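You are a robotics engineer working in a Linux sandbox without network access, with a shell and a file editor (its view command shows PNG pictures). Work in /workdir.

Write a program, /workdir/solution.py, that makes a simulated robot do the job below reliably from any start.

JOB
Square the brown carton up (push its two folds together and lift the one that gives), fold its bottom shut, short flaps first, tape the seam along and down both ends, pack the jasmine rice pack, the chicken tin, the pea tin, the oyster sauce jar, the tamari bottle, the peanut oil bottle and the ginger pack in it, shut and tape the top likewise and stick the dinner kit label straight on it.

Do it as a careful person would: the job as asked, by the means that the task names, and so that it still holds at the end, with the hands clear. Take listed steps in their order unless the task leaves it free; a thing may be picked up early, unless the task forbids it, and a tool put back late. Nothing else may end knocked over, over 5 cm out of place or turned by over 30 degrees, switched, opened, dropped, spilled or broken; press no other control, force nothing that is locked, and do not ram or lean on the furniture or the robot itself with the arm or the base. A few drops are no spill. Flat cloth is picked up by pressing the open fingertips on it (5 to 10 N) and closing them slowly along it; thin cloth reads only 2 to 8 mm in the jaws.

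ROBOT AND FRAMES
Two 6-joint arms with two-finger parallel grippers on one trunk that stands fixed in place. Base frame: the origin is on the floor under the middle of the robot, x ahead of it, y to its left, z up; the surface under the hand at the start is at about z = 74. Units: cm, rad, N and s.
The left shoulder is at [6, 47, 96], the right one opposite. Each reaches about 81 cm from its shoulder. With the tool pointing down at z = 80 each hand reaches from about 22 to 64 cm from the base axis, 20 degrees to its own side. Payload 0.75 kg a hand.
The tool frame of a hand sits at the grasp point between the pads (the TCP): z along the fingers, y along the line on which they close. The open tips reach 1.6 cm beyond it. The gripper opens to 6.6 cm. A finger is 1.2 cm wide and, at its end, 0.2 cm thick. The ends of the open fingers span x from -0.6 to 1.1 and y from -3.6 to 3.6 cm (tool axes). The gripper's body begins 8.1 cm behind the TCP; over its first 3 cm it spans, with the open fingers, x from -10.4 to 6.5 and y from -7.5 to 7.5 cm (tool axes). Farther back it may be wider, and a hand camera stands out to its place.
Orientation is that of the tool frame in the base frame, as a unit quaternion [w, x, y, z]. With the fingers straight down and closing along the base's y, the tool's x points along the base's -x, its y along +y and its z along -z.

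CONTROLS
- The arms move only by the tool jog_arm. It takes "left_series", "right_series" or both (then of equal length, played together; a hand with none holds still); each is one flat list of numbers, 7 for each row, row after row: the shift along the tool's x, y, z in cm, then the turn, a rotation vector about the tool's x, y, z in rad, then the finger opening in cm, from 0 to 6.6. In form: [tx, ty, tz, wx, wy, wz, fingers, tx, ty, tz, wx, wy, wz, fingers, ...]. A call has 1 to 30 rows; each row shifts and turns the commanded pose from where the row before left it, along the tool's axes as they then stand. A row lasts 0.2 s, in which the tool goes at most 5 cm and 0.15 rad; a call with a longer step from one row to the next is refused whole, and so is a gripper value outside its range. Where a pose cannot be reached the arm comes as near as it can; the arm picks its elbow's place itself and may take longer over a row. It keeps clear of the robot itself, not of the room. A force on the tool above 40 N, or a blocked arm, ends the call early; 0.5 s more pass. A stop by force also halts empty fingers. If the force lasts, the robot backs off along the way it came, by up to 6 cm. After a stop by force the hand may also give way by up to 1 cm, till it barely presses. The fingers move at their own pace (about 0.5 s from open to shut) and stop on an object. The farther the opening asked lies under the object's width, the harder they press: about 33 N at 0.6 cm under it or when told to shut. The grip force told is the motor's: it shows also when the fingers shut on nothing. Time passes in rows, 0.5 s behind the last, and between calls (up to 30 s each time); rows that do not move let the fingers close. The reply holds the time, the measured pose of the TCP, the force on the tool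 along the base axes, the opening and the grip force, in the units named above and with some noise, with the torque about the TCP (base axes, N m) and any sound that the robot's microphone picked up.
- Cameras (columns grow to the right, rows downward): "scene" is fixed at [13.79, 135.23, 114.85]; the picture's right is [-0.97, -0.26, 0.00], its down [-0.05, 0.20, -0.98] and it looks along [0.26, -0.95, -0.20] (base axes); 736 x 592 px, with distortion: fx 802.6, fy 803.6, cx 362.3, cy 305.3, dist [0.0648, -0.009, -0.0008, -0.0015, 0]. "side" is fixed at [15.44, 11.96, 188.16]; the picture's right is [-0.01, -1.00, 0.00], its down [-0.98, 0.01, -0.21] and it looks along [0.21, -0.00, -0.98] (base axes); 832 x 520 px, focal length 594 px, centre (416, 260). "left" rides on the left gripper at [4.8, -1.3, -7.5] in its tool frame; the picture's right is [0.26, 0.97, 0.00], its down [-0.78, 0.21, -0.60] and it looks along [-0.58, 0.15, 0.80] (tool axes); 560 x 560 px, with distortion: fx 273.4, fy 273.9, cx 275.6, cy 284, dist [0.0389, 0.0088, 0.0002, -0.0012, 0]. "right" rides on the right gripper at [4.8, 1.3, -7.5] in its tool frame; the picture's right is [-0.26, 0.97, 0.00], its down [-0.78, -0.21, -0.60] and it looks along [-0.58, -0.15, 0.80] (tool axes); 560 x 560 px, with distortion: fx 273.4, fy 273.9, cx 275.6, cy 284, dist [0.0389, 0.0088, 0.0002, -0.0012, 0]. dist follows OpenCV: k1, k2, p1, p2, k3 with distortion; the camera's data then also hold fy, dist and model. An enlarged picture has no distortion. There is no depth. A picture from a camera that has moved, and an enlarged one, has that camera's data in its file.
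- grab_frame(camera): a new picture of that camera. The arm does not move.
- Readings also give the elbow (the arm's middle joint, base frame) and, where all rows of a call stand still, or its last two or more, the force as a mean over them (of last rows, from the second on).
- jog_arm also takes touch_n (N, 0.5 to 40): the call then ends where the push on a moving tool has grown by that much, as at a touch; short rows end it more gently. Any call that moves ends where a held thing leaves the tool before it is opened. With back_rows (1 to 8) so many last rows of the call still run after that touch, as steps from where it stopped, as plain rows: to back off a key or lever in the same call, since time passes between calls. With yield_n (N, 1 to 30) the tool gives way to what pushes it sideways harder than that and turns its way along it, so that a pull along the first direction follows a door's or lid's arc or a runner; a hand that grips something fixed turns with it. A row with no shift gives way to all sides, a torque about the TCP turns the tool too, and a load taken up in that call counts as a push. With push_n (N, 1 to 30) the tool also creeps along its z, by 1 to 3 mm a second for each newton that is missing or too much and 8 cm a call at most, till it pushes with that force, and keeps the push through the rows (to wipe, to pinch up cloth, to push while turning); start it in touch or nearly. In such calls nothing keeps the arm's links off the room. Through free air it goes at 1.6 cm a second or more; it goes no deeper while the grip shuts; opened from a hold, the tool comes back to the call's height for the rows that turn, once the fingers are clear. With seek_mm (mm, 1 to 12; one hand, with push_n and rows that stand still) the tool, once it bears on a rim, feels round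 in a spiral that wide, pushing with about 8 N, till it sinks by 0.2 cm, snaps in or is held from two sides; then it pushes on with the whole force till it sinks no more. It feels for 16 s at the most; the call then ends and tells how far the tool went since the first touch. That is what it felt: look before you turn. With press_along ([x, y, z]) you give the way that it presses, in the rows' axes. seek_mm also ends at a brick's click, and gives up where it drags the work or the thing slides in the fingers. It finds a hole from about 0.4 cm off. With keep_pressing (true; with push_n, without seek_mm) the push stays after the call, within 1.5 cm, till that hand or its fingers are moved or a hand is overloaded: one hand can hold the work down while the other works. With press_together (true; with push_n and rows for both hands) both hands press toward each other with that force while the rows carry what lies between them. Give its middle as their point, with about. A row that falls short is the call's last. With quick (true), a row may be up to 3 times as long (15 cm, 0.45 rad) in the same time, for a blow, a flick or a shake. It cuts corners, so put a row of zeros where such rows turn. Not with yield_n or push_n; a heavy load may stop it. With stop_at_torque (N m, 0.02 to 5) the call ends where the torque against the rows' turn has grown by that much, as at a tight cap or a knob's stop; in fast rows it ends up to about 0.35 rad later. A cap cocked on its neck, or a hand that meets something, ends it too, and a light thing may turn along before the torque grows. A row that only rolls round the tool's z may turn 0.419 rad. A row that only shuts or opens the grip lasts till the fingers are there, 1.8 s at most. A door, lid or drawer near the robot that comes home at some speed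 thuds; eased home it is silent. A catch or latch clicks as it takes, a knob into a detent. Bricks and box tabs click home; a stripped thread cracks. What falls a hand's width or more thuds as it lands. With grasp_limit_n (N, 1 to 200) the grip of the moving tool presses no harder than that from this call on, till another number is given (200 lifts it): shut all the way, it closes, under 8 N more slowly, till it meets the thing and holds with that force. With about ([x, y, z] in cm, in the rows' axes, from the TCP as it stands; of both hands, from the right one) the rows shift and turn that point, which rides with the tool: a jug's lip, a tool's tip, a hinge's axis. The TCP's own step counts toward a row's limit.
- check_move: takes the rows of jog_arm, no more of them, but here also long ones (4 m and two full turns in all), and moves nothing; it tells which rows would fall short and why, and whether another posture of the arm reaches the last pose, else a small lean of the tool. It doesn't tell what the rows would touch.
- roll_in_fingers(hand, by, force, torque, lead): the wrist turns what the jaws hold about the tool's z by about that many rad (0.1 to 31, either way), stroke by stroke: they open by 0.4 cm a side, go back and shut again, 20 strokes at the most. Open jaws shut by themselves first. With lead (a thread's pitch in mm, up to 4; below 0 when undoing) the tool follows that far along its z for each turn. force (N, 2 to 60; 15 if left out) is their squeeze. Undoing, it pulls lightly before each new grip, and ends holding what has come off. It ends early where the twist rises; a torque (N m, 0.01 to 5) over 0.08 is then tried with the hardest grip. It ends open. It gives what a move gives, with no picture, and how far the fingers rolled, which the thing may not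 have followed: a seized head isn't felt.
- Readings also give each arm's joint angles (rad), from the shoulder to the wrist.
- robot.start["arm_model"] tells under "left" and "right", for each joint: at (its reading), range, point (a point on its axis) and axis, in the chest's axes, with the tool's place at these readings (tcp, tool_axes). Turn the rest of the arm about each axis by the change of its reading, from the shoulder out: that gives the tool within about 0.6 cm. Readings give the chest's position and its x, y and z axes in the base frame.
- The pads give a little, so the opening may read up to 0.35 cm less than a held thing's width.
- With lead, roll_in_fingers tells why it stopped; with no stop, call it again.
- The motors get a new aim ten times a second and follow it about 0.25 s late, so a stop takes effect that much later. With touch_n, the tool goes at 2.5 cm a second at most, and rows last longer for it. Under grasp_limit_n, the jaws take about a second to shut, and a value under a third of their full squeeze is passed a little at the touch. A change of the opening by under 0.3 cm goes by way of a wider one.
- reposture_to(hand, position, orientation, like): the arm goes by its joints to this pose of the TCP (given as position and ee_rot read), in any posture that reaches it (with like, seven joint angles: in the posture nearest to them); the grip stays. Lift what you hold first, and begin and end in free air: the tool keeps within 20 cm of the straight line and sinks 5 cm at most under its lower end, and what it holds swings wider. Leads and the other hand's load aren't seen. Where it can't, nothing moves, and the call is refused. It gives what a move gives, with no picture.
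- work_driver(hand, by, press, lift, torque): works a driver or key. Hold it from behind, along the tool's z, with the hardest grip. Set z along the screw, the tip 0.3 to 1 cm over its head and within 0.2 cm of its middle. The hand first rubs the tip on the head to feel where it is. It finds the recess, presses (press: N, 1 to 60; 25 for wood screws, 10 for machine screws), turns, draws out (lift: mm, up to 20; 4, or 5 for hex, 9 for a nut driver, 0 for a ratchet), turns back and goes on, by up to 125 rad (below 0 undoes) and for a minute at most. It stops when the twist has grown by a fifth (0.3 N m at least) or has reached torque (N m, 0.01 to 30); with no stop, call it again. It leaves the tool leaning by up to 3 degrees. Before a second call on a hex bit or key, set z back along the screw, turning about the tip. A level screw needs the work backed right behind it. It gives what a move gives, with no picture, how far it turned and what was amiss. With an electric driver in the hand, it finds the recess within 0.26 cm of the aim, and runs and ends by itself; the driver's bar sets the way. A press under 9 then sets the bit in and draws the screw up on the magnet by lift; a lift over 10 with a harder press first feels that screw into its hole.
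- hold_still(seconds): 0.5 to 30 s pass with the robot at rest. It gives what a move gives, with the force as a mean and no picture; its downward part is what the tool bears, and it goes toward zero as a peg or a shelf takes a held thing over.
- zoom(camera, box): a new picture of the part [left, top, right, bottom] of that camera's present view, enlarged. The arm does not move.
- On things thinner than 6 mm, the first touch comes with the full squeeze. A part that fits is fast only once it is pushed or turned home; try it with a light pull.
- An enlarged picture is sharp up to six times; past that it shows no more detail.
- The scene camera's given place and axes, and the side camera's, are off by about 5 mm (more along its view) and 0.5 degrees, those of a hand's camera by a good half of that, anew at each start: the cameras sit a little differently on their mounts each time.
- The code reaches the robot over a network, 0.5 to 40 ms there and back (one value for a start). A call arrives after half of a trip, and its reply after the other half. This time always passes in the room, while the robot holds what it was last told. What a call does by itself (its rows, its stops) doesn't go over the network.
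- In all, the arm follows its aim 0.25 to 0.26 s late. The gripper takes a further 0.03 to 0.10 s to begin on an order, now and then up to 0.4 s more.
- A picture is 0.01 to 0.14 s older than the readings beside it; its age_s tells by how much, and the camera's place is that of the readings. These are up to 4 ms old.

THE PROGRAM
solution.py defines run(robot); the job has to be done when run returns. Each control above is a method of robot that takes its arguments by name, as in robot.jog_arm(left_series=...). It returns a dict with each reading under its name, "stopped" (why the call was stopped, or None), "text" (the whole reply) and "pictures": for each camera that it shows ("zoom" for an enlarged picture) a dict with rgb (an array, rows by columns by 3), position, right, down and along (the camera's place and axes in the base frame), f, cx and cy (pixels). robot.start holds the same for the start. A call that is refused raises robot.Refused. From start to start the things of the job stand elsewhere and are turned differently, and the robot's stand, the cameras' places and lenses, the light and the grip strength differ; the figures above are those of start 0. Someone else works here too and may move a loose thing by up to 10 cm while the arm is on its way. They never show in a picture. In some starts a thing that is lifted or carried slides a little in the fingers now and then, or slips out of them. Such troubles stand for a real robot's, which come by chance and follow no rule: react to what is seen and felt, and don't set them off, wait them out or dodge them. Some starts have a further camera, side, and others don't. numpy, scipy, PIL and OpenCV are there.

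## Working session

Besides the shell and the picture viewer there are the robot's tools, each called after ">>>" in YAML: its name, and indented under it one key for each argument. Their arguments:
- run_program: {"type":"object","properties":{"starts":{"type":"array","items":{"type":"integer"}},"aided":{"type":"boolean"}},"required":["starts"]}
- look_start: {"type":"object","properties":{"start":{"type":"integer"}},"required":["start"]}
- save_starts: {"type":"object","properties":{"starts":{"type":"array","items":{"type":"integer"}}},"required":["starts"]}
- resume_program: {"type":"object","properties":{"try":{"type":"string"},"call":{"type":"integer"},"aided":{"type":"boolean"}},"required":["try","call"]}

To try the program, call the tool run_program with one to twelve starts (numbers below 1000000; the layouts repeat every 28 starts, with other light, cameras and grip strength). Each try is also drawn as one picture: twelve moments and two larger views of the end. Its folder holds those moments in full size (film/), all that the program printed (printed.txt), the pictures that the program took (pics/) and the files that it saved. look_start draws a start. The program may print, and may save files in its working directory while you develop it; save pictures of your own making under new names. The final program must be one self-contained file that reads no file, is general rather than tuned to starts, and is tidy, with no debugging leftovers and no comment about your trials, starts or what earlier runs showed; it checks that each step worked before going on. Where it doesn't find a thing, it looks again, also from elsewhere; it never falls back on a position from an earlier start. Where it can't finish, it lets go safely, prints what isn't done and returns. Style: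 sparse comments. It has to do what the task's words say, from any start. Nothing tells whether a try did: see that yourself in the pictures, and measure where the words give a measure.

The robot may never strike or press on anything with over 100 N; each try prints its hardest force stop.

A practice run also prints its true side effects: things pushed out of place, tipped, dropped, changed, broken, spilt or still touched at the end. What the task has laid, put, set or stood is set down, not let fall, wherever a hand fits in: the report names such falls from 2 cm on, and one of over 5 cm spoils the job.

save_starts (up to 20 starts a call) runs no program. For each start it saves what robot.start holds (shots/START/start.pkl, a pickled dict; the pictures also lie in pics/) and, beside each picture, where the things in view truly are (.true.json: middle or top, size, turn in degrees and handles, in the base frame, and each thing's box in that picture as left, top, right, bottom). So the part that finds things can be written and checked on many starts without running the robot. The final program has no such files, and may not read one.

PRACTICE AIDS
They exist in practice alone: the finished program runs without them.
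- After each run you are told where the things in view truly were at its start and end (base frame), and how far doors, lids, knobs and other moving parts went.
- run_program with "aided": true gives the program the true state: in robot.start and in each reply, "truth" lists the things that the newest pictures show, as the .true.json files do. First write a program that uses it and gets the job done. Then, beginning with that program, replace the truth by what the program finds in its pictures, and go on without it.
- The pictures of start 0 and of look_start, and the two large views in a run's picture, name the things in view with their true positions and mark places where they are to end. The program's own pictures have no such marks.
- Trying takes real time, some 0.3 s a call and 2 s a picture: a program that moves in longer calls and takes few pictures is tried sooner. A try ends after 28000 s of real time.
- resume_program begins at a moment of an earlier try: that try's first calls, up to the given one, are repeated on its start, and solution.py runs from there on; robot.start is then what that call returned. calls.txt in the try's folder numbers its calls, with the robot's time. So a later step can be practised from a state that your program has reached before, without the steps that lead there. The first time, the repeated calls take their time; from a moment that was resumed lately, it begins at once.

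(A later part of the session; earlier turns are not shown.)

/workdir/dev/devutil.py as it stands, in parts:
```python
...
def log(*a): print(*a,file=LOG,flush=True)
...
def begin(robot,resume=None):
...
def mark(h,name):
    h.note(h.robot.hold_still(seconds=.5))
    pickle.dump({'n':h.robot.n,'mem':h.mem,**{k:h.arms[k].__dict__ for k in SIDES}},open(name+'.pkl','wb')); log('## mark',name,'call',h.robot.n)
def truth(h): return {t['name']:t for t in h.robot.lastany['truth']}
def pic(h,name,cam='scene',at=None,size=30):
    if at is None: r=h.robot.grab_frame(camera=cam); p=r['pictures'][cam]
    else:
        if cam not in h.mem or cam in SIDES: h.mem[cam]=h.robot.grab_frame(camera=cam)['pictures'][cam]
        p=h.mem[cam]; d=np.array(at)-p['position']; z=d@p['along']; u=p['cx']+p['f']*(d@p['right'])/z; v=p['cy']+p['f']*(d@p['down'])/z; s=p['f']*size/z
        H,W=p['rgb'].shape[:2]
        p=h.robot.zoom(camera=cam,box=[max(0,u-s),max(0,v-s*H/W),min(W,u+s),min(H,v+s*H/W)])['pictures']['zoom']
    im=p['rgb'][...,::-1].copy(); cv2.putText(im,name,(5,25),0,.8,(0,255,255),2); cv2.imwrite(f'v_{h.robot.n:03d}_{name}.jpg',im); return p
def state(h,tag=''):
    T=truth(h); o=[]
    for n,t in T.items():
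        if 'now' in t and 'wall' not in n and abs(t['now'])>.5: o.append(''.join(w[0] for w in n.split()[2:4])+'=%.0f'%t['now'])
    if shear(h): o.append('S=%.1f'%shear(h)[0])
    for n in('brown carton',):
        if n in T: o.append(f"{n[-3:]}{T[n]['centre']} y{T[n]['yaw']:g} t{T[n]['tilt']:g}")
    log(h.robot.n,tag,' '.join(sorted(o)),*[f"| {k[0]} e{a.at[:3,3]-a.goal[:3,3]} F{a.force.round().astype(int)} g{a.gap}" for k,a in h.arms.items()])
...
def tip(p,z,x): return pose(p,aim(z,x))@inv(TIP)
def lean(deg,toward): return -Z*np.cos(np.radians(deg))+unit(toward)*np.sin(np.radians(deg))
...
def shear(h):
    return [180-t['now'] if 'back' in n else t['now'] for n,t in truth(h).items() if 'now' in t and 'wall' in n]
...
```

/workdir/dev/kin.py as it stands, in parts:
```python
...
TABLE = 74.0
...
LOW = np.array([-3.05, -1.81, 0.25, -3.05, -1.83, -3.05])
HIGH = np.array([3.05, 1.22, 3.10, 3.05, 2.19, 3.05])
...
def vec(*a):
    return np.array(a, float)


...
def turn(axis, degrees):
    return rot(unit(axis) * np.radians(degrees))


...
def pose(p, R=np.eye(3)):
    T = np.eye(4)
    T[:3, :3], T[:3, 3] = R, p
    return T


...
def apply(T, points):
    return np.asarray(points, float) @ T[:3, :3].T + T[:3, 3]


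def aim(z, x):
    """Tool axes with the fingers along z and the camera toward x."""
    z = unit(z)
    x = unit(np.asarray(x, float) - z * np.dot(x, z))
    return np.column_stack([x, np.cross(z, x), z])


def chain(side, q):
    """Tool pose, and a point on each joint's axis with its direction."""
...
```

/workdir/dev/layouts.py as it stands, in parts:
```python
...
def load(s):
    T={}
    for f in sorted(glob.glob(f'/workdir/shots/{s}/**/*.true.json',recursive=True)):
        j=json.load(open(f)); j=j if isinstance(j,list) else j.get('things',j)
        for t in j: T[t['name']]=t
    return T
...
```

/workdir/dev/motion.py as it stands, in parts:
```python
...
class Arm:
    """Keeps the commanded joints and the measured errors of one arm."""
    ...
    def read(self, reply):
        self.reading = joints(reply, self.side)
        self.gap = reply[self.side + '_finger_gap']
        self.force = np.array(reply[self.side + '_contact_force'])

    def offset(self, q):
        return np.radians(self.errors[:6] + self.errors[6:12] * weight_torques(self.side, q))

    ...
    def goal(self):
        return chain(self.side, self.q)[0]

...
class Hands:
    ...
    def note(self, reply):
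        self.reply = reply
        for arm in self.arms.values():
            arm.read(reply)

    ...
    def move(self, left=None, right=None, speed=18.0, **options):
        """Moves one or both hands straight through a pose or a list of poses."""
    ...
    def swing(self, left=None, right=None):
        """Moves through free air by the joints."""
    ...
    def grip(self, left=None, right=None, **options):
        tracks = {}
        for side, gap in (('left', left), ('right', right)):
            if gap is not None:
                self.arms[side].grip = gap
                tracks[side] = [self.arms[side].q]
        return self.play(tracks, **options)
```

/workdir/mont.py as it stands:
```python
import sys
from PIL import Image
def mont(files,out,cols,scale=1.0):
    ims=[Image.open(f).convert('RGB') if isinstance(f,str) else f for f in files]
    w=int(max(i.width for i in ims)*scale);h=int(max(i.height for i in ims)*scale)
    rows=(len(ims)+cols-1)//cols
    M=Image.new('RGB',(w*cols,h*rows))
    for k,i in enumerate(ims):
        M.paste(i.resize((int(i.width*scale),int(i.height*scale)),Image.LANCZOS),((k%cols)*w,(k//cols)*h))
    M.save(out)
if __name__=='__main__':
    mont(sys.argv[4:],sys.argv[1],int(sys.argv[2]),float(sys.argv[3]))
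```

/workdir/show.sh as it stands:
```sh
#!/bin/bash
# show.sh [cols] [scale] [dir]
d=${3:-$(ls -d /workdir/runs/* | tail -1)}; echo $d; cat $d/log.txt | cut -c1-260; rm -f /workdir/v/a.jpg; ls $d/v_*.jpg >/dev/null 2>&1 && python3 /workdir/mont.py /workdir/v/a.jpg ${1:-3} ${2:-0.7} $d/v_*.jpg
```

```bash
cd /workdir; ./show.sh 2 0.7
```

```text
/workdir/runs/030_start26
36  S=44.6 lb=-1 ton[41.2, 3.2, 88.0] y-135 t88 | l e[0.  0.  0.1] F[ 3  0 -1] g4.54 | r e[-0.  -0.1 -0.1] F[-14 -10  -3] g0.26
39  S=44.1 lb=-1 rb=3 ton[41.4, 3.3, 88.0] y-134 t88 | l e[-0.  -0.2 -0. ] F[-5  8  1] g0.24 | r e[ 0.1  0.1 -0.1] F[-8 -6 -2] g0.26
## mark both call 41
42 130 S=125.8 bb=-7 lb=1 rb=1 ton[40.5, 11.2, 87.6] y142 t90 | l e[-0.7 -0.4  0.1] F[-4 -1  0] g0.26 | r e[-0.   0.2 -0.7] F[14 11  1] g0.23
44 65 S=64.9 bb=-2 rb=2 ton[39.1, 5.0, 87.9] y-155 t89 | l e[-0.2  0.   0. ] F[-6  8  0] g0.24 | r e[ 0.  -0.  -0.2] F[-13 -10  -4] g0.23
45 rest S=64.7 bb=-2 rb=1 ton[39.1, 5.0, 87.9] y-155 t89 | l e[-0.2 -0.  -0.2] F[-4  7 -2] g6.59 | r e[ 0.1 -0.  -0.1] F[-13 -10  -4] g0.23
## mark r130 call 46
48 150 S=135.0 bb=-8 fb=-4 lb=2 rb=3 ton[44.3, 11.8, 87.7] y126 t90 | l e[-1.  -0.9 -0.1] F[-12  -4  -2] g0.32 | r e[ 0.   0.5 -0.6] F[19 15  2] g0.38
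50 75 S=74.8 bb=-2 fb=-2 rb=2 ton[38.4, 6.1, 88.1] y-165 t90 | l e[-0.1  0.1 -0. ] F[-5  8 -2] g0.25 | r e[0. 0. 0.] F[-13 -10  -4] g0.22
51 rest S=74.5 bb=-2 fb=-2 rb=1 ton[38.4, 6.1, 88.0] y-165 t90 | l e[ 0.  -0.1  0. ] F[-5  8 -2] g6.59 | r e[-0.1  0.1 -0. ] F[-13  -9  -3] g0.22
## mark r150 call 52
54 168 S=135.0 bb=-9 fb=-2 lb=4 rb=4 ton[48.9, 10.5, 87.7] y115 t90 | l e[-1.6 -1.9  0.2] F[-18  -7   0] g0.94 | r e[ 0.4  0.2 -0.6] F[22 16  1] g1.23
56 88 S=87.7 bb=-2 fb=-2 rb=2 ton[38.2, 7.6, 88.1] y-178 t91 | l e[0.1 0.2 0.2] F[-4  8  2] g0.25 | r e[ 0.1 -0.1 -0. ] F[-13  -8  -3] g0.26
57 rest S=87.3 bb=-2 fb=-2 rb=1 ton[38.1, 7.7, 88.1] y-178 t91 | l e[ 0.1  0.  -0.1] F[-5  8 -2] g6.59 | r e[ 0.  0. -0.] F[-13 -10  -4] g0.24
## mark r168 call 58
```

View /workdir/v/a.jpg

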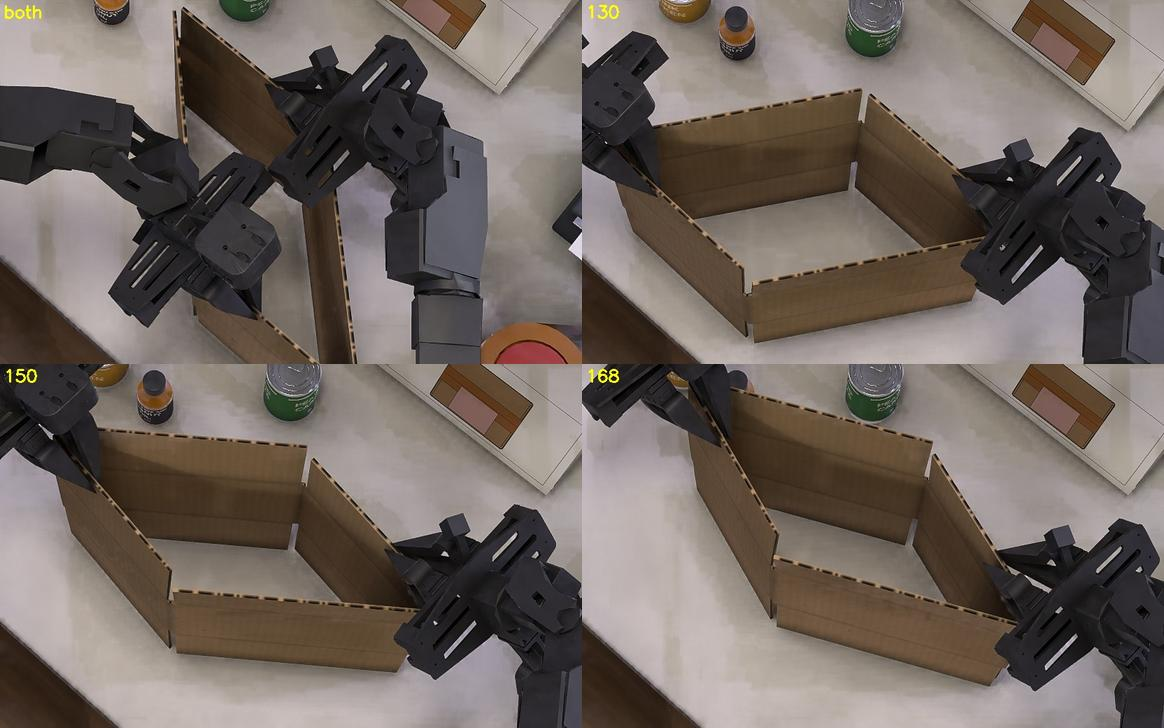

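```bash
cd /workdir; cat > solution.py <<'E'
import sys; sys.path.insert(0,'/workdir/dev')
from devutil import *
def run(robot):
    h=begin(robot,'030_start26/both'); th=shear(h)[0]
    WT=tip([-11.3,10,-.16],turn(Z,-45)@X,-Y)
    E=pose([52,4,88.2],np.column_stack([-Z,-Y,-X]))
    def L(a): return tip([52-22*np.sin(np.radians(a))-.16,4-6-22*np.cos(np.radians(a)),99.3],lean(45,-Y),Y)
    S=lambda a:pose([-3,7-10*(a-47)/120,0])
    now=[th]
    def go(a):
        A=np.linspace(now[0],a,int(abs(a-now[0])/8)+2)[1:]; now[0]=a
        h.move([S(a)@L(a) for a in A],[S(a)@E@WT for a in A],speed=12); state(h,a)
    for a,b in((70,65),(90,80),(110,90),(130,90),(130,105)):
        go(a); go(b); h.grip(left=6.6); state(h,'rest'); h.note(h.robot.hold_still(seconds=10)); state(h,'10s'); mark(h,f'r{a}_{b}'); h.grip(left=0)
E
```

```text
(no output)
```

>>> resume_program:
  try: "030_start26"
  call: 41
  aided: true

```text
start 26: the program ran to its end; ended at 145 s after 30 calls; force stops 0; side effects: kit carton left bottom is still touched; kit carton right bottom is still touched; kit carton front bottom is still touched; picture: runs/031_start26/film.png
truly, at the start (base frame, cm): brown carton middle [44.7, 8.0, 74.2], turned -90.0 degrees; jasmine rice pack middle [31.3, 38.6, 78.4], turned 162.0 degrees; brown carton inside top [39.7, 8.0, 82.3], turned -90.0 degrees; chicken tin middle [53.1, 30.5, 77.0], turned 168.0 degrees; pea tin middle [63.1, 13.4, 77.7], turned 106.0 degrees; oyster sauce jar middle [35.6, 47.8, 77.3], turned -118.0 degrees; tamari bottle middle [61.1, 44.0, 78.5], turned 158.0 degrees; peanut oil bottle middle [52.9, 22.9, 78.0], turned 94.0 degrees; ginger pack middle [38.9, 40.2, 77.0], turned 29.0 degrees; dinner kit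 label middle [66.7, -31.0, 81.5], turned -90.0 degrees; brown carton back bottom flap middle [35.1, -8.0, 75.1], turned to 0.0 degrees (shut 90.0, open 0.0); brown carton front bottom flap middle [35.1, 8.0, 74.2], turned to 0.0 degrees (shut 90.0, open 0.0); brown carton left bottom flap middle [35.5, 11.0, 74.8], turned to 0.0 degrees (shut 90.0, open 0.0); brown carton back wall middle [44.7, -8.0, 75.1], turned to 178.0 degrees (shut 90.0, open 0.0); brown carton left wall middle [44.7, 11.0, 74.8], turned to 2.0 degrees (shut 90.0, open 0.0); brown carton back top flap middle [54.3, -8.0, 75.1], turned to 0.0 degrees (shut 90.0, open 0.0)
truly, at the end (base frame, cm): brown carton middle [38.7, 7.6, 87.9], turned 174.0 degrees; jasmine rice pack middle [31.3, 38.6, 78.4], turned 162.0 degrees; brown carton inside top [37.7, -0.5, 92.9], turned 174.0 degrees; chicken tin middle [53.1, 30.5, 77.0], turned 168.0 degrees; pea tin middle [63.1, 13.4, 77.7], turned 106.0 degrees; oyster sauce jar middle [35.6, 47.8, 77.3], turned -118.0 degrees; tamari bottle middle [61.1, 44.0, 78.5], turned 158.0 degrees; peanut oil bottle middle [52.9, 22.9, 78.0], turned 94.0 degrees; ginger pack middle [38.9, 40.2, 77.0], turned 29.0 degrees; dinner kit label middle [66.7, -31.0, 81.5], turned -90.0 degrees; brown carton left bottom flap middle [49.3, -1.7, 97.5], turned to -0.1 degrees (shut 90.0, open 0.0); brown carton right bottom flap middle [27.3, 0.7, 97.0], turned to 3.0 degrees (shut 90.0, open 0.0); brown carton front bottom flap middle [38.4, 7.8, 97.5], turned to -1.8 degrees (shut 90.0, open 0.0); brown carton back bottom flap middle [37.9, -8.8, 97.7], turned to -1.4 degrees (shut 90.0, open 0.0); brown carton left wall middle [49.5, -1.8, 88.3], turned to 94.2 degrees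 (shut 90.0, open 0.0); brown carton right wall middle [27.3, 0.6, 87.7], turned to 94.2 degrees (shut 90.0, open 0.0)
truly, parts that move: brown carton back bottom flap turns from 90 (shut) to 0 (open) degrees: 0 at the start, -6.4 to 0 on the way, -1.4 at the end; brown carton front bottom flap turns from 90 (shut) to 0 (open) degrees: 0 at the start, -10.9 to 0 on the way, -1.8 at the end; brown carton left bottom flap turns from 90 (shut) to 0 (open) degrees: 0 at the start, -2.6 to 3.3 on the way, -0.1 at the end; brown carton back wall turns from 90 (shut) to 0 (open) degrees: 178 at the start, 132.7 to 178 on the way, 135.5 at the end; brown carton left wall turns from 90 (shut) to 0 (open) degrees: 2 at the start, 2 to 114.5 on the way, 94.2 at the end; brown carton back top flap turns from 90 (shut) to 0 (open) degrees: 0 at the start, 0 to 0 on the way, 0 at the end; brown carton right bottom flap turns from 90 (shut) to 0 (open) degrees: -0 at the start, -1.6 to 3.9 on the way, 3 at the end; brown carton right wall turns from 90 (shut) to 0 (open) degrees: 44.5 at the start, 44.1 to 114.5 on the way, 94.2 at the end
```

```bash
cd /workdir; ./show.sh 2 0.7 | cut -c1-70
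```

```text
/workdir/runs/031_start26
42 70 S=67.7 lb=1 ton[38.7, 5.3, 87.6] y-159 t90 | l e[-0.  -0.3  0. ]
43 65 S=64.5 lb=-1 rb=2 ton[39.3, 5.0, 88.0] y-155 t89 | l e[-0.1  0. 
44 rest S=55.9 lb=-1 rb=1 ton[40.2, 3.5, 88.1] y-146 t89 | l e[-0.1 -0
45 10s S=55.5 lb=-1 rb=1 ton[40.3, 3.6, 88.2] y-146 t89 | l e[-0.1 -0.
## mark r70_65 call 46
48 90 S=80.8 fb=-2 ton[37.9, 6.2, 87.6] y-172 t90 | l e[-0.1 -0.1  0.2
49 80 S=72.2 fb=-2 lb=-1 rb=1 ton[38.3, 5.2, 87.9] y-163 t89 | l e[0.2
50 rest S=68.0 fb=-2 rb=1 ton[38.9, 4.6, 87.9] y-160 t89 | l e[0.1 0.1
51 10s S=68.0 fb=-2 rb=1 ton[38.9, 4.6, 88.0] y-159 t89 | l e[0.1 0.  
## mark r90_80 call 52
54 110 S=95.9 bb=-1 fb=-10 lb=1 rb=2 ton[38.6, 7.4, 87.6] y172 t89 | l
55 90 S=78.5 bb=-1 fb=-7 rb=1 ton[38.3, 5.5, 87.8] y-170 t89 | l e[ 0.
56 rest S=76.1 bb=-1 fb=-2 lb=2 rb=1 ton[39.1, 5.6, 87.8] y-171 t89 | 
57 10s S=76.5 bb=-1 fb=-2 lb=1 rb=1 ton[39.0, 5.6, 87.9] y-170 t89 | l
## mark r110_90 call 58
60 130 S=113.5 bb=-6 fb=-11 lb=3 rb=4 ton[40.9, 9.0, 87.6] y152 t89 | 
61 90 S=79.2 bb=-2 fb=-6 rb=1 ton[38.3, 5.7, 87.9] y-171 t90 | l e[0.1
62 rest S=77.8 bb=-1 fb=-2 lb=1 rb=1 ton[38.7, 5.7, 87.9] y-171 t89 | 
63 10s S=77.9 bb=-1 fb=-2 rb=1 ton[38.6, 5.8, 88.0] y-170 t89 | l e[ 0
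## mark r130_90 call 64
66 130 S=114.5 bb=-6 fb=-9 lb=3 rb=3 ton[40.8, 9.2, 87.6] y151 t89 | l
67 105 S=92.9 bb=-2 fb=-6 lb=1 rb=1 ton[39.2, 7.2, 88.0] y175 t90 | l 
68 rest S=93.4 bb=-1 fb=-2 lb=2 rb=1 ton[39.5, 7.5, 87.9] y172 t89 | l
69 10s S=93.4 bb=-1 fb=-2 lb=1 rb=1 ton[39.4, 7.5, 87.9] y173 t89 | l 
## mark r130_105 call 70
```

```bash
cd /workdir
cat > solution.py <<'E'
import sys; sys.path.insert(0,'/workdir/dev')
from devutil import *
def run(robot):
    h=begin(robot,'030_start26/r168')
    h.move(h.left.goal@pose([0,0,-6]),speed=8); h.note(h.robot.hold_still(seconds=20)); state(h,'free')
    h.move(right=pose([5,0,0])@h.right.goal,speed=6); h.move(right=pose([0,0,-.4])@h.right.goal,speed=6); state(h); mark(h,'sq')
    P=np.array(truth(h)['brown carton right bottom flap']['pivot']); log(P)
    def L(a,r=5,off=.5):
        a=np.radians(a); return tip(P+[r*np.sin(a)-off*np.cos(a),-3,r*np.cos(a)+off*np.sin(a)],lean(20,-Y),Y)
    h.left.grip=0; h.move([pose([-1.5,0,6])@L(0),pose([-1.5,0,0])@L(0)])
    now=0
    for a in(45,90,110,135):
        h.move([L(b) for b in np.linspace(now,a,8)],speed=8); state(h,a); now=a*.6
        h.move(pose([0,0,7])@L(a*.8,3),speed=8); state(h,'rest'); h.note(h.robot.hold_still(seconds=5)); state(h,'5s')
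    pic(h,'e','side',[45,0,95],25); mark(h,'near')
E
```

```text
(no output)
```

>>> resume_program:
  try: "030_start26"
  call: 58
  aided: true

```text
start 26: the program ran to its end; ended at 149 s after 20 calls; force stops 0; side effects: kit carton left bottom is still touched; picture: runs/032_start26/film.png
truly, at the start (base frame, cm): brown carton middle [44.7, 8.0, 74.2], turned -90.0 degrees; jasmine rice pack middle [31.3, 38.6, 78.4], turned 162.0 degrees; brown carton inside top [39.7, 8.0, 82.3], turned -90.0 degrees; chicken tin middle [53.1, 30.5, 77.0], turned 168.0 degrees; pea tin middle [63.1, 13.4, 77.7], turned 106.0 degrees; oyster sauce jar middle [35.6, 47.8, 77.3], turned -118.0 degrees; tamari bottle middle [61.1, 44.0, 78.5], turned 158.0 degrees; peanut oil bottle middle [52.9, 22.9, 78.0], turned 94.0 degrees; ginger pack middle [38.9, 40.2, 77.0], turned 29.0 degrees; dinner kit label middle [66.7, -31.0, 81.5], turned -90.0 degrees; brown carton back bottom flap middle [35.1, -8.0, 75.1], turned to 0.0 degrees (shut 90.0, open 0.0); brown carton front bottom flap middle [35.1, 8.0, 74.2], turned to 0.0 degrees (shut 90.0, open 0.0); brown carton left bottom flap middle [35.5, 11.0, 74.8], turned to 0.0 degrees (shut 90.0, open 0.0); brown carton back wall middle [44.7, -8.0, 75.1], turned to 178.0 degrees (shut 90.0, open 0.0); brown carton left wall middle [44.7, 11.0, 74.8], turned to 2.0 degrees (shut 90.0, open 0.0); brown carton back top flap middle [54.3, -8.0, 75.1], turned to 0.0 degrees (shut 90.0, open 0.0)
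truly, at the end (base frame, cm): brown carton middle [42.7, 7.2, 87.6], turned -177.0 degrees; jasmine rice pack middle [31.3, 38.6, 78.4], turned 162.0 degrees; brown carton inside top [43.1, -0.9, 92.6], turned -177.0 degrees; chicken tin middle [53.1, 30.5, 77.0], turned 168.0 degrees; pea tin middle [63.1, 13.4, 77.7], turned 106.0 degrees; oyster sauce jar middle [35.6, 47.8, 77.3], turned -118.0 degrees; tamari bottle middle [61.1, 44.0, 78.5], turned 158.0 degrees; peanut oil bottle middle [52.9, 22.9, 78.0], turned 94.0 degrees; ginger pack middle [38.9, 40.2, 77.0], turned 29.0 degrees; dinner kit label middle [66.7, -31.0, 81.5], turned -90.0 degrees; brown carton left bottom flap middle [53.9, -0.4, 96.9], turned to 0.3 degrees (shut 90.0, open 0.0); brown carton right bottom flap middle [35.4, -1.4, 94.4], turned to 67.5 degrees (shut 90.0, open 0.0); brown carton back bottom flap middle [42.8, -9.2, 97.3], turned to -1.4 degrees (shut 90.0, open 0.0); brown carton left wall middle [54.0, -0.4, 87.6], turned to 87.6 degrees (shut 90.0, open 0.0); brown carton right wall middle [31.6, -1.5, 87.6], turned to 87.6 degrees (shut 90.0, open 0.0); brown carton front bottom flap middle [42.7, 7.3, 97.3], turned to -1.4 degrees (shut 90.0, open 0.0)
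truly, parts that move: brown carton back bottom flap turns from 90 (shut) to 0 (open) degrees: 0 at the start, -9.4 to 0 on the way, -1.4 at the end; brown carton front bottom flap turns from 90 (shut) to 0 (open) degrees: 0 at the start, -3.5 to 0 on the way, -1.4 at the end; brown carton left bottom flap turns from 90 (shut) to 0 (open) degrees: 0 at the start, -0.9 to 3.5 on the way, 0.3 at the end; brown carton back wall turns from 90 (shut) to 0 (open) degrees: 178 at the start, 92.4 to 178 on the way, 92.4 at the end; brown carton left wall turns from 90 (shut) to 0 (open) degrees: 2 at the start, 2 to 135 on the way, 87.6 at the end; brown carton back top flap turns from 90 (shut) to 0 (open) degrees: 0 at the start, 0 to 0 on the way, 0 at the end; brown carton right bottom flap turns from 90 (shut) to 0 (open) degrees: 2.5 at the start, 0.8 to 132.6 on the way, 67.5 at the end; brown carton right wall turns from 90 (shut) to 0 (open) degrees: 44.1 at the start, 44.1 to 135 on the way, 87.6 at the end
```

```bash
cd /workdir; ./show.sh 1 0.7 | cut -c1-130
```

```text
/workdir/runs/032_start26
60 free S=86.9 bb=-1 fb=-1 rb=1 ton[38.1, 7.8, 88.0] y-177 t91 | l e[-0.   0.2 -0.4] F[ 1 -3 -2] g6.6 | r e[ 0.1  0.2 -0.1] F[-1  
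62  S=86.9 bb=-1 fb=-1 lb=1 rb=1 ton[42.9, 7.3, 87.7] y-177 t90 | l e[-0.   0.2 -0.3] F[ 3 -3 -2] g6.6 | r e[ 0.1 -0.  -0.3] F[17 
## mark sq call 63
[31.7 -1.4 92.8]
65 45 S=85.1 bb=-1 fb=-1 lb=2 rb=28 ton[43.2, 7.0, 87.8] y-176 t90 | l e[-1.  -0.5  0.5] F[-13  12  -1] g0.01 | r e[ 0.3 -0.1 -0.4
66 rest S=84.9 bb=-1 fb=-1 lb=2 rb=10 ton[43.3, 7.0, 87.8] y-176 t90 | l e[ 0.1 -0.1 -0.6] F[-2  3 -6] g0.01 | r e[ 0.4 -0.2 -0.3]
67 5s S=84.9 bb=-1 fb=-1 lb=1 rb=10 ton[43.2, 7.0, 87.7] y-176 t90 | l e[ 0.1 -0.1 -0.3] F[ 0  1 -4] g0.01 | r e[ 0.3 -0.2 -0.3] F
68 90 S=86.0 bb=-6 fb=-1 rb=72 ton[43.0, 7.1, 87.6] y-176 t90 | l e[0.8 0.1 1.7] F[ 5 -3 15] g0.01 | r e[ 0.2 -0.1 -0.3] F[8 4 6] 
69 rest S=86.4 bb=-1 fb=-1 rb=35 ton[42.9, 7.1, 87.6] y-176 t90 | l e[ 0.   0.2 -0.6] F[-2  1 -6] g0.01 | r e[ 0.2 -0.1 -0.3] F[7 
70 5s S=86.4 bb=-1 fb=-1 rb=35 ton[42.9, 7.1, 87.6] y-176 t90 | l e[-0.   0.1 -0.1] F[ 0  0 -3] g0.01 | r e[ 0.2 -0.1 -0.3] F[5 3 
71 110 S=87.6 bb=-1 fb=-1 lb=1 rb=95 ton[42.8, 6.9, 87.6] y-176 t90 | l e[ 0.4 -0.   1.2] F[ 4 -6  7] g0.01 | r e[ 0.4 -0.4 -0.4] 
72 rest S=87.5 bb=-1 fb=-1 lb=1 rb=50 ton[42.8, 7.1, 87.6] y-177 t90 | l e[ 0.2 -0.  -0.8] F[-1  2 -5] g0.01 | r e[ 0.2 -0.2 -0.4]
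73 5s S=87.5 bb=-1 fb=-1 lb=1 rb=50 ton[42.8, 7.1, 87.6] y-177 t90 | l e[ 0. -0.  0.] F[-1  2 -5] g0.01 | r e[ 0.2 -0.2 -0.3] F[4 
74 135 S=87.6 bb=-1 lb=1 rb=133 ton[42.8, 7.1, 87.6] y-177 t90 | l e[ 0.2  0.  -0.1] F[ 10 -13   2] g0.01 | r e[ 0.2 -0.2 -0.3] F[
75 rest S=87.6 bb=-1 fb=-1 rb=68 ton[42.7, 7.2, 87.6] y-177 t90 | l e[ 0.   0.  -0.7] F[-1  4 -6] g0.01 | r e[ 0.1 -0.2 -0.3] F[2 
76 5s S=87.6 bb=-1 fb=-1 rb=68 ton[42.7, 7.2, 87.6] y-177 t90 | l e[ 0.  -0.  -0.2] F[ 1  0 -3] g0.01 | r e[ 0.1 -0.2 -0.3] F[2 0 
## mark near call 78
```

View /workdir/v/a.jpg

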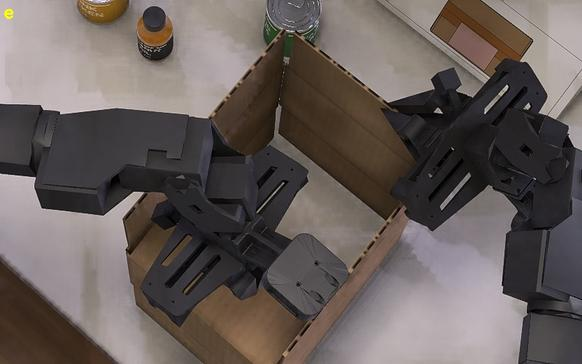

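```bash
cd /workdir
cat > solution.py <<'E'
import sys; sys.path.insert(0,'/workdir/dev')
from devutil import *
def run(robot):
    h=begin(robot,'032_start26/near')
    P=np.array(truth(h)['brown carton right bottom flap']['pivot']); log(P)
    def L(x,z): return tip(P+[x,-3,z],lean(20,-Y),Y)
    h.move([L(4,2),L(4,-3.2)],speed=8); state(h); h.note(h.robot.hold_still(seconds=25)); state(h)
    h.move(L(4,4),speed=8); state(h,'rest')
    h.left.grip=6.6; h.move([L(1,4),L(1,-3.5)],speed=8); state(h)
    for g in(4.5,3,1.5):
        h.left.grip=g; h.move(L(min(1,g/2-.3),-3.5),speed=2,grasp_limit_n=12); h.note(h.robot.hold_still(seconds=1)); state(h,g)
    h.left.grip=6.6; h.move(L(1,-3.5),speed=2,grasp_limit_n=200); h.move(L(1,4),speed=8); state(h,'rest'); mark(h,'near')
E
```

```text
(no output)
```

>>> resume_program:
  try: "032_start26"
  call: 78
  aided: true

```text
start 26: the program ran to its end; ended at 193 s after 13 calls; force stops 0; side effects: kit carton left bottom is still touched; picture: runs/033_start26/film.png
truly, at the start (base frame, cm): brown carton middle [44.7, 8.0, 74.2], turned -90.0 degrees; jasmine rice pack middle [31.3, 38.6, 78.4], turned 162.0 degrees; brown carton inside top [39.7, 8.0, 82.3], turned -90.0 degrees; chicken tin middle [53.1, 30.5, 77.0], turned 168.0 degrees; pea tin middle [63.1, 13.4, 77.7], turned 106.0 degrees; oyster sauce jar middle [35.6, 47.8, 77.3], turned -118.0 degrees; tamari bottle middle [61.1, 44.0, 78.5], turned 158.0 degrees; peanut oil bottle middle [52.9, 22.9, 78.0], turned 94.0 degrees; ginger pack middle [38.9, 40.2, 77.0], turned 29.0 degrees; dinner kit label middle [66.7, -31.0, 81.5], turned -90.0 degrees; brown carton back bottom flap middle [35.1, -8.0, 75.1], turned to 0.0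 degrees (shut 90.0, open 0.0); brown carton front bottom flap middle [35.1, 8.0, 74.2], turned to 0.0 degrees (shut 90.0, open 0.0); brown carton left bottom flap middle [35.5, 11.0, 74.8], turned to 0.0 degrees (shut 90.0, open 0.0); brown carton back wall middle [44.7, -8.0, 75.1], turned to 178.0 degrees (shut 90.0, open 0.0); brown carton left wall middle [44.7, 11.0, 74.8], turned to 2.0 degrees (shut 90.0, open 0.0); brown carton back top flap middle [54.3, -8.0, 75.1], turned to 0.0 degrees (shut 90.0, open 0.0)
truly, at the end (base frame, cm): brown carton middle [42.7, 7.3, 87.6], turned -178.0 degrees; jasmine rice pack middle [31.3, 38.6, 78.4], turned 162.0 degrees; brown carton inside top [43.1, -0.9, 92.6], turned -178.0 degrees; chicken tin middle [53.1, 30.5, 77.0], turned 168.0 degrees; pea tin middle [63.1, 13.4, 77.7], turned 106.0 degrees; oyster sauce jar middle [35.6, 47.8, 77.3], turned -118.0 degrees; tamari bottle middle [61.1, 44.0, 78.5], turned 158.0 degrees; peanut oil bottle middle [52.9, 22.9, 78.0], turned 94.0 degrees; ginger pack middle [38.9, 40.2, 77.0], turned 29.0 degrees; dinner kit label middle [66.7, -31.0, 81.5], turned -90.0 degrees; brown carton left bottom flap middle [53.9, -0.4, 96.9], turned to 0.0 degrees (shut 90.0, open 0.0); brown carton right bottom flap middle [35.2, -1.4, 91.1], turned to 115.5 degrees (shut 90.0, open 0.0); brown carton right wall middle [31.5, -1.4, 87.6], turned to 87.3 degrees (shut 90.0, open 0.0); brown carton back bottom flap middle [42.7, -9.2, 97.3], turned to -1.3 degrees (shut 90.0, open 0.0); brown carton left wall middle [53.9, -0.4, 87.6], turned to 87.3 degrees (shut 90.0, open 0.0); brown carton back wall middle [42.7, -9.1, 87.6], turned to 92.7 degrees (shut 90.0, open 0.0)
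truly, parts that move: brown carton back bottom flap turns from 90 (shut) to 0 (open) degrees: 0 at the start, -5.6 to 0 on the way, -1.3 at the end; brown carton front bottom flap turns from 90 (shut) to 0 (open) degrees: 0 at the start, -1.5 to 0 on the way, -1.3 at the end; brown carton left bottom flap turns from 90 (shut) to 0 (open) degrees: 0 at the start, -0.7 to 2.5 on the way, 0 at the end; brown carton back wall turns from 90 (shut) to 0 (open) degrees: 178 at the start, 92.4 to 178 on the way, 92.7 at the end; brown carton left wall turns from 90 (shut) to 0 (open) degrees: 2 at the start, 2 to 87.6 on the way, 87.3 at the end; brown carton back top flap turns from 90 (shut) to 0 (open) degrees: 0 at the start, 0 to 0 on the way, 0 at the end; brown carton right bottom flap turns from 90 (shut) to 0 (open) degrees: 1.4 at the start, 1.4 to 164 on the way, 115.5 at the end; brown carton right wall turns from 90 (shut) to 0 (open) degrees: 87 at the start, 84.9 to 87.6 on the way, 87.3 at the end
```

```bash
cd /workdir; ./show.sh 1 0.7 | cut -c1-130
```

```text
/workdir/runs/033_start26
[31.6 -1.4 92.8]
79  S=87.4 bb=-1 rb=126 ton[42.8, 7.2, 87.6] y-177 t90 | l e[ 0.2 -0.1  0.6] F[ 2 -3  7] g0.0 | r e[ 0.1 -0.2 -0.4] F[1 0 3] g0.27
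80  S=87.4 bb=-1 rb=131 ton[42.8, 7.2, 87.6] y-177 t90 | l e[ 0.2  0.  -0.1] F[0 1 4] g0.0 | r e[ 0.1 -0.2 -0.3] F[1 0 2] g0.27
81 rest S=87.6 bb=-1 fb=-1 rb=79 ton[42.8, 7.2, 87.6] y-177 t90 | l e[ 0.4  0.1 -0.8] F[ 0  1 -6] g0.0 | r e[ 0.1 -0.2 -0.3] F[1 0
82  S=87.6 bb=-1 rb=131 ton[42.8, 7.2, 87.6] y-177 t90 | l e[-0.2 -0.1  0.2] F[ 3 -3  6] g6.58 | r e[ 0.1 -0.2 -0.3] F[-1  0  3] g
84 4.5 S=87.5 bb=-1 rb=141 ton[42.7, 7.2, 87.6] y-177 t90 | l e[ 0.   0.  -0.2] F[0 2 3] g4.54 | r e[ 0.  -0.1 -0.3] F[-1  0  2] g
86 3 S=87.6 bb=-1 rb=149 ton[42.7, 7.3, 87.6] y-178 t90 | l e[-0.   0.2 -0.4] F[ 2 -1  4] g3.01 | r e[-0.  -0.1 -0.3] F[-1  0  3] 
88 1.5 S=87.2 bb=-1 rb=164 ton[42.7, 7.3, 87.6] y-177 t90 | l e[ 0.   0.1 -0.6] F[  8 -11   1] g1.52 | r e[-0.  -0.1 -0.3] F[-1  0
90 rest S=87.3 bb=-1 rb=116 ton[42.7, 7.3, 87.6] y-178 t90 | l e[ 0.1  0.  -0.7] F[ 0  1 -5] g6.6 | r e[-0.  -0.1 -0.3] F[0 0 2] g
## mark near call 91
```

```bash
cd /workdir
cat > dev/room.py <<'E'
from kin import *


def block(T, low, high):
    """A box given by two corners in the frame T: three rows of axes, its middle and its half sizes."""
    low, high = np.asarray(low, float), np.asarray(high, float)
    return np.vstack([T[:3, :3].T, apply(T, (low + high) / 2), np.abs(high - low) / 2])


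def gaps(A, B):
    """How far each box of A is at least from each box of B."""
    A, B = np.asarray(A)[:, None], np.asarray(B)[None]
    a, b = np.broadcast_arrays(A[..., :3, :], B[..., :3, :])
    mixed = np.cross(a[:, :, :, None], b[:, :, None]).reshape(*a.shape[:2], 9, 3)
    between = A[..., 3:4, :] - B[..., 3:4, :]
    axes = np.concatenate([a, b, mixed, between], 2) + 1e-6
    axes /= np.linalg.norm(axes, axis=-1, keepdims=True)
    spread = sum((np.abs(axes @ own.swapaxes(-1, -2)) * boxes[..., 4:, :]).sum(-1) for own, boxes in ((a, A), (b, B)))
    return (np.abs((axes * between).sum(-1)) - spread).max(-1)


def finger_blocks(T, gap):
    return [block(T, (back, s * gap / 2, top), (front, s * (gap / 2 + thick), bottom)) for s in (-1, 1)
            for back, front, thick, top, bottom in ((-.6, 1, .6, 1.6, 0), (-1.2, 1.5, 1.4, 0, -2), (-2, 2.1, 2.2, -2, -4),
                                                    (-2.8, 2.8, 2.5, -4, -7.7))]


def body_blocks(T):
    return [block(T, (-3.6, -7.5, -7.7), (3, 7.5, -10.6)), block(T, (3, -3.5, -7.6), (7.5, 3.5, -12)),
            block(T, (-10.9, -2.5, -10.6), (3.5, 2.5, -14.6)), block(T, (-4, -4, -10.6), (4, 4, -23))]


def link_blocks(side, q):
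    _, points, axes = chain(side, q)
    return [block(pose(a, aim(b - a, axes[1])), (-4, -4, -4), (4, 4, 33)) for a, b in (points[1:3], points[2:4])]


def arm_blocks(side, q, gap):
    T = chain(side, q)[0]
    return finger_blocks(T, gap) + body_blocks(T) + link_blocks(side, q)


FIXED = [block(np.eye(4), (-30, -70, 0), (18.7, 70, 84)), block(np.eye(4), (20, -90, 0), (120, 90, TABLE))]


def ease(side, q):
    """How far a posture keeps from the joints' ends and from a stretched arm, in rad."""
    return min((q - LOW).min(), (HIGH - q).min())
E
cd dev; python3 -c "
from room import *
import time
q=vec(.5,.6,1,.7,1.2,1.9)
t=time.time()
for i in range(100): g=gaps(arm_blocks('right',q,3),arm_blocks('left',q*[-1,1,1,-1,1,-1],3))
print((time.time()-t)*10,'ms',g.min())
"; cat g1.py; cat ../runs/019_start26/solution.py; cat ../runs/020_start26/solution.py; ls ../runs/003_start2 ../runs/004_start38 ../v
```

```text
1.0531044006347656 ms 12.98910604937722
from camera import *
import json,pickle
d='../runs/018_start26/'; out=pickle.load(open(d+'gun.pk','rb'))
st=pickle.load(open('../shots/26/start.pkl','rb')); e=pickle.load(open('calib.pkl','rb'))[tuple(st['pictures']['scene']['position'])]['right']
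ims=[]
G=pose([46.1,-33.6,74],turn(Z,10))
for n,f,z in(('head','006',5.4),('l','016',5.4),('top','003',4.5),('r','011',0.2)):
    j=json.load(open(d+f'pics/{f}_right.json')); j['rgb']=cv2.imread(d+f'pics/{f}_right.png')
    _,q,at=out[n]; M=inv(chain('right',q)[0])@camera_pose(j); P=Picture(j,at@M@nudge(e[12:]))
    s=26; xs=np.arange(-17,18,1/s); ys=np.arange(8,-8,-1/s); g=np.stack(np.broadcast_arrays(xs[None],ys[:,None],z),-1)
    im=P.sample(apply(G,g))
    for x in range(-16,18,2):
        for y in range(-6,8,2): cv2.circle(im,(int((x+17)*s),int((8-y)*s)),1,(255,255,0),-1)
        cv2.putText(im,str(x),(int((x+17)*s)-8,12),0,.4,(0,0,0))
    for y in range(-6,8,2): cv2.putText(im,str(y),(0,int((8-y)*s)+4),0,.4,(0,0,0))
    ims.append(im)
cv2.imwrite('../v/a.jpg',np.vstack([np.hstack(ims[:2]),np.hstack(ims[2:])]))
import sys; sys.path.insert(0,'/workdir/dev')
from devutil import *
def run(robot):
    h=begin(robot); G=pose([46.1,-33.6,76.9],turn(Z,10))
    GT=pose([-5,-1.7,0.5],aim(-Z,-X))
    h.right.grip=4.5; h.left.grip=3
    L=lambda z:tip([40,12,74+z],-Z,-X)
    h.swing(L(8),pose([0,0,10])@G@GT); h.move(L(0.),G@GT,speed=8); h.settle('right',within=.2); state(h)
    h.grip(right=0); state(h); pic(h,'grip','right'); gunstate(h,GT); mark(h,'grip')
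    h.move(right=pose([0,0,5])@G@GT,speed=5); state(h); gunstate(h,GT)
    h.move(right=pose([0,0,25])@G@GT,speed=10); state(h); gunstate(h,GT); pic(h,'lift','right')
    def P(y,z,a):
        R=np.column_stack([-Z,-Y,-X])@turn(Z,a); return pose([48,y,75.2+1.25+z],R)@pose([-14.1,5,0])@GT
    h.swing(right=P(-14,8,20)); state(h); gunstate(h,GT); pic(h,'down','right'); mark(h,'down')
    h.move(right=P(-14,0,20),speed=5); state(h); gunstate(h,GT)
    h.move(right=P(-14,-.7,20),speed=3); state(h); gunstate(h,GT); pic(h,'press','right')
    for y in (-11,-7,-3):
        h.move(right=P(y,-.7,20),speed=3); state(h); gunstate(h,GT)
    pic(h,'pull','right'); pic(h,'pull','side',[48,-8,76],15); mark(h,'pulled')
import sys; sys.path.insert(0,'/workdir/dev')
from devutil import *
def run(robot):
    h=begin(robot,'019_start26/down')
    GT=inv(pose([-1.35,.2,-3.95],turn(Y,43.5)))@pose([-5,-1.7,0.5],aim(-Z,-X))
    def P(y,z,a):
        R=np.column_stack([-Z,-Y,-X])@turn(Z,a); return pose([48,y,75.2+1.25+z],R)@pose([-14.1,5,0])@GT
    h.move(right=P(-14,4,20)); h.settle('right',within=.25); state(h); gunstate(h,GT); mark(h,'above')
    for z in (0,-.5,-1):
        h.move(right=P(-14,z,20),speed=4); state(h); gunstate(h,GT)
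    pic(h,'press','scene',[48,-14,78],8)
    for y in (-12,-9,-5):
        h.move(right=P(y,-1,20),speed=3); state(h); gunstate(h,GT)
    pic(h,'pull','scene',[48,-10,78],10);pic(h,'pull','left'); pic(h,'pull','side',[48,-8,76],15); mark(h,'pulled')
    for y,z,a in ((-4,1,20),(-3,2,0),(-2,2,-20),(-1,2,-35),(0,2,-50)):
        h.move(right=P(y,z,a),speed=4); state(h); gunstate(h,GT); pic(h,f'a{a}','left')
    pic(h,'end','side',[48,-8,76],15)
../runs/003_start2:
calls.txt
film
film.png
pics
printed.txt
solution.py

../runs/004_start38:
calls.txt
film
film.png
pics
printed.txt
solution.py

../v:
a.png
b.jpg
```

```bash
cd /workdir; cat > solution.py <<'E'
import sys; sys.path.insert(0,'/workdir/dev')
from devutil import *
def run(robot):
    h=begin(robot,'033_start26/near')
    C=vec(42.7,-.9,92.8)
    h.left.grip=4.5
    LP=tip(C+[-5,8.1,6.5],lean(10,X),X)
    h.move(pose([0,4,12])@h.left.goal); h.swing(pose([0,0,6])@LP); h.move(LP,speed=8); h.grip(left=0); state(h)
    h.move(pose([0,.6,0])@LP); state(h)
    h.grip(right=4); h.move(right=h.right.goal@pose([0,0,-6])); h.right.grip=6.6
    def R(x,z): return tip(C+[11.2-x+3.3,3,z],lean(20,Y+X),-Y)
    h.right.grip=0
    def R0(x,z,l=20): return tip(C+[11.2-x,3,z],lean(l,Y+.8*X),-Y)
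    h.swing(right=R0(-2,11,40)); h.move(right=[R0(-2,6.5,35),R0(1,6.5,35),R0(4,4,30),R0(4.5,0,25),R0(3.5,-3.3,20),R0(2.2,-3.8,20)],speed=6); state(h)
    h.note(h.robot.hold_still(seconds=10)); state(h)
    h.move(right=[R0(4,-2),R0(5,4,30),R0(7,12,40)],speed=8); state(h,'rest'); pic(h,'a','side',[45,0,95],25); mark(h,'short')
    def RL(a,r=6,off=.4):
        b=np.radians(a); return tip(C+[3,-8.2+r*np.sin(b)-off*np.cos(b),.4+r*np.cos(b)+off*np.sin(b)],lean(35,Y),Y)
    h.swing(right=pose([0,-2,6])@RL(0)); h.move(right=pose([0,-2,0])@RL(0)); h.move(right=[RL(a) for a in range(0,93,13)],speed=6); state(h); pic(h,'b','side',[45,0,95],25)
    def LL(a,r=6,off=.4):
        b=np.radians(a); return tip(C+[-5,8.2-r*np.sin(b)+off*np.cos(b),.4+r*np.cos(b)+off*np.sin(b)],lean(35,-Y),-Y)
    h.grip(left=4); h.move(pose([0,0,6])@LP); h.left.grip=0; h.swing(pose([0,3,6])@LL(0)); h.move(pose([0,2,0])@LL(0),RL(91,4.5)); state(h); mark(h,'one')
    h.move([LL(a,5) for a in range(0,93,13)],speed=6); state(h); pic(h,'c','side',[45,0,95],25); pic(h,'c','scene',[45,0,90],25); mark(h,'long')
E
```

```text
(no output)
```

>>> resume_program:
  try: "033_start26"
  call: 91
  aided: true

```text
start 26: the program crashed; ended at 202 s after 7 calls; force stops 0; side effects: kit carton front bottom is still touched; picture: runs/034_start26/film.png
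truly, at the start (base frame, cm): brown carton middle [44.7, 8.0, 74.2], turned -90.0 degrees; jasmine rice pack middle [31.3, 38.6, 78.4], turned 162.0 degrees; brown carton inside top [39.7, 8.0, 82.3], turned -90.0 degrees; chicken tin middle [53.1, 30.5, 77.0], turned 168.0 degrees; pea tin middle [63.1, 13.4, 77.7], turned 106.0 degrees; oyster sauce jar middle [35.6, 47.8, 77.3], turned -118.0 degrees; tamari bottle middle [61.1, 44.0, 78.5], turned 158.0 degrees; peanut oil bottle middle [52.9, 22.9, 78.0], turned 94.0 degrees; ginger pack middle [38.9, 40.2, 77.0], turned 29.0 degrees; dinner kit label middle [66.7, -31.0, 81.5], turned -90.0 degrees; brown carton back bottom flap middle [35.1, -8.0, 75.1], turned to 0.0 degrees (shut 90.0, open 0.0); brown carton front bottom flap middle [35.1, 8.0, 74.2], turned to 0.0 degrees (shut 90.0, open 0.0); brown carton left bottom flap middle [35.5, 11.0, 74.8], turned to 0.0 degrees (shut 90.0, open 0.0); brown carton back wall middle [44.7, -8.0, 75.1], turned to 178.0 degrees (shut 90.0, open 0.0); brown carton left wall middle [44.7, 11.0, 74.8], turned to 2.0 degrees (shut 90.0, open 0.0); brown carton back top flap middle [54.3, -8.0, 75.1], turned to 0.0 degrees (shut 90.0, open 0.0)
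truly, at the end (base frame, cm): brown carton middle [42.7, 7.8, 87.7], turned -180.0 degrees; jasmine rice pack middle [31.3, 38.6, 78.4], turned 162.0 degrees; brown carton inside top [42.7, -0.4, 92.6], turned -180.0 degrees; chicken tin middle [53.1, 30.5, 77.0], turned 168.0 degrees; pea tin middle [63.1, 13.4, 77.7], turned 106.0 degrees; oyster sauce jar middle [35.6, 47.8, 77.3], turned -118.0 degrees; tamari bottle middle [61.1, 44.0, 78.5], turned 158.0 degrees; peanut oil bottle middle [52.9, 22.9, 78.0], turned 94.0 degrees; ginger pack middle [38.9, 40.2, 77.0], turned 29.0 degrees; dinner kit label middle [66.7, -31.0, 81.5], turned -90.0 degrees; brown carton front bottom flap middle [42.7, 7.8, 97.3], turned to -0.3 degrees (shut 90.0, open 0.0); brown carton left bottom flap middle [53.9, -0.4, 96.9], turned to 0.1 degrees (shut 90.0, open 0.0); brown carton right bottom flap middle [35.5, -0.4, 92.5], turned to 94.9 degrees (shut 90.0, open 0.0); brown carton back bottom flap middle [42.7, -8.7, 97.3], turned to -1.3 degrees (shut 90.0, open 0.0); brown carton right wall middle [31.5, -0.4, 87.6], turned to 89.6 degrees (shut 90.0, open 0.0); brown carton left wall middle [53.9, -0.4, 87.6], turned to 89.6 degrees (shut 90.0, open 0.0)
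truly, parts that move: brown carton back bottom flap turns from 90 (shut) to 0 (open) degrees: 0 at the start, -1.4 to 0 on the way, -1.3 at the end; brown carton front bottom flap turns from 90 (shut) to 0 (open) degrees: 0 at the start, -1.4 to 0 on the way, -0.3 at the end; brown carton left bottom flap turns from 90 (shut) to 0 (open) degrees: 0 at the start, -0.1 to 0.5 on the way, 0.1 at the end; brown carton back wall turns from 90 (shut) to 0 (open) degrees: 178 at the start, 92.4 to 178 on the way, 92.6 at the end; brown carton left wall turns from 90 (shut) to 0 (open) degrees: 2 at the start, 2 to 89.6 on the way, 89.6 at the end; brown carton back top flap turns from 90 (shut) to 0 (open) degrees: 0 at the start, 0 to 0 on the way, 0 at the end; brown carton right bottom flap turns from 90 (shut) to 0 (open) degrees: 67.5 at the start, 67.5 to 164 on the way, 94.9 at the end; brown carton right wall turns from 90 (shut) to 0 (open) degrees: 87.6 at the start, 87.2 to 89.6 on the way, 89.6 at the end
Traceback (most recent call last):
  File "solution.py", line 14, in run
    h.swing(right=R0(-2,11,40)); h.move(right=[R0(-2,6.5,35),R0(1,6.5,35),R0(4,4,30),R0(4.5,0,25),R0(3.5,-3.3,20),R0(2.2,-3.8,20)],speed=6); state(h)
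    ~~~~~~~^^^^^^^^^^^^^^^^^^^^
  File "/workdir/dev/motion.py", line 120, in swing
    ends = {side: q if q.ndim == 1 else self.arms[side].relaxed(q)
                                        ~~~~~~~~~~~~~~~~~~~~~~~^^^
  File "/workdir/dev/motion.py", line 58, in relaxed
    return self.solve(T, np.zeros(6))
           ~~~~~~~~~~^^^^^^^^^^^^^^^^
  File "/workdir/dev/motion.py", line 53, in solve
    raise Trouble(f'the {self.side} hand cannot reach {T[:3, 3].round()}')
motion.Trouble: the right hand cannot reach [ 55.   2. 105.]
```

```bash
cd /workdir; ./show.sh 2 0.7 | cut -c1-170
```

```text
/workdir/runs/034_start26
95  S=88.3 bb=-1 rb=95 ton[42.7, 7.5, 87.7] y-179 t90 | l e[ 0.3  0.1 -0.5] F[ 5 -7  0] g0.25 | r e[-0.  -0.1 -0.3] F[1 0 2] g0.25
96  S=89.6 bb=-1 rb=95 ton[42.7, 7.7, 87.6] y-180 t90 | l e[ 0.3 -0.  -0.5] F[  9 -14   2] g0.25 | r e[-0.  -0.1 -0.3] F[-1  0  2] g0.25
```

View /workdir/v/a.jpg

```text
The path /workdir/v/a.jpg does not exist. Please provide a valid path.
```

```bash
cd /workdir; python3 - <<'E'
s=open('solution.py').read()
s=s.replace("h.right.grip=6.6\n","h.right.grip=6.6\n    h.move(right=pose([-4,-10,4])@h.right.goal); LP=pose([-4,-4.6,0])@LP; h.move([pose([0,0,1])@h.left.goal,pose([0,0,1])@LP,LP],speed=6); C=C+[-4,-4.6,0]; state(h); mark(h,'held')\n")
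open('solution.py','w').write(s)
E
cat > dev/dry.py <<'E'
"""dry run of solution.py: perfect arms, truth frozen -> finds reach errors before a sim run"""
import sys,os,pickle,runpy; sys.path.insert(0,'/workdir/dev'); os.makedirs('/tmp/dry',exist_ok=True); os.chdir('/tmp/dry')
import devutil; from devutil import *
class Fake(Hands):
    def __init__(s): pass
    def play(s,tracks,**o):
        for k,t in tracks.items():
            a=s.arms[k]; j=np.abs(np.diff([a.q,*t],axis=0)).max()
            if j>.5: print('jump',k,round(j,2),t[-1])
            a.q=t[-1]; a.reading=a.q-a.offset(a.q)
    def note(s,r): pass
class R:
    n=0
    def __getattr__(s,n): return lambda **k:{}
def begin(robot,resume):
    h=Fake(); st=pickle.load(open(f'/workdir/runs/{resume}.pkl','rb')); h.arms={}
    for k in SIDES: h.arms[k]=Arm.__new__(Arm); h.arms[k].__dict__.update(st[k])
    h.left,h.right=h.arms.values(); h.mem=st['mem']; h.robot=R(); return h
devutil.begin=begin
for n in('state','pic','mark','gunstate'): setattr(devutil,n,lambda *a,**k:None)
devutil.log=print
runpy.run_path('/workdir/solution.py')['run'](None); print('dry ok')
E
python3 dev/dry.py 2>&1 | tail -8
```

```text
dry ok
```

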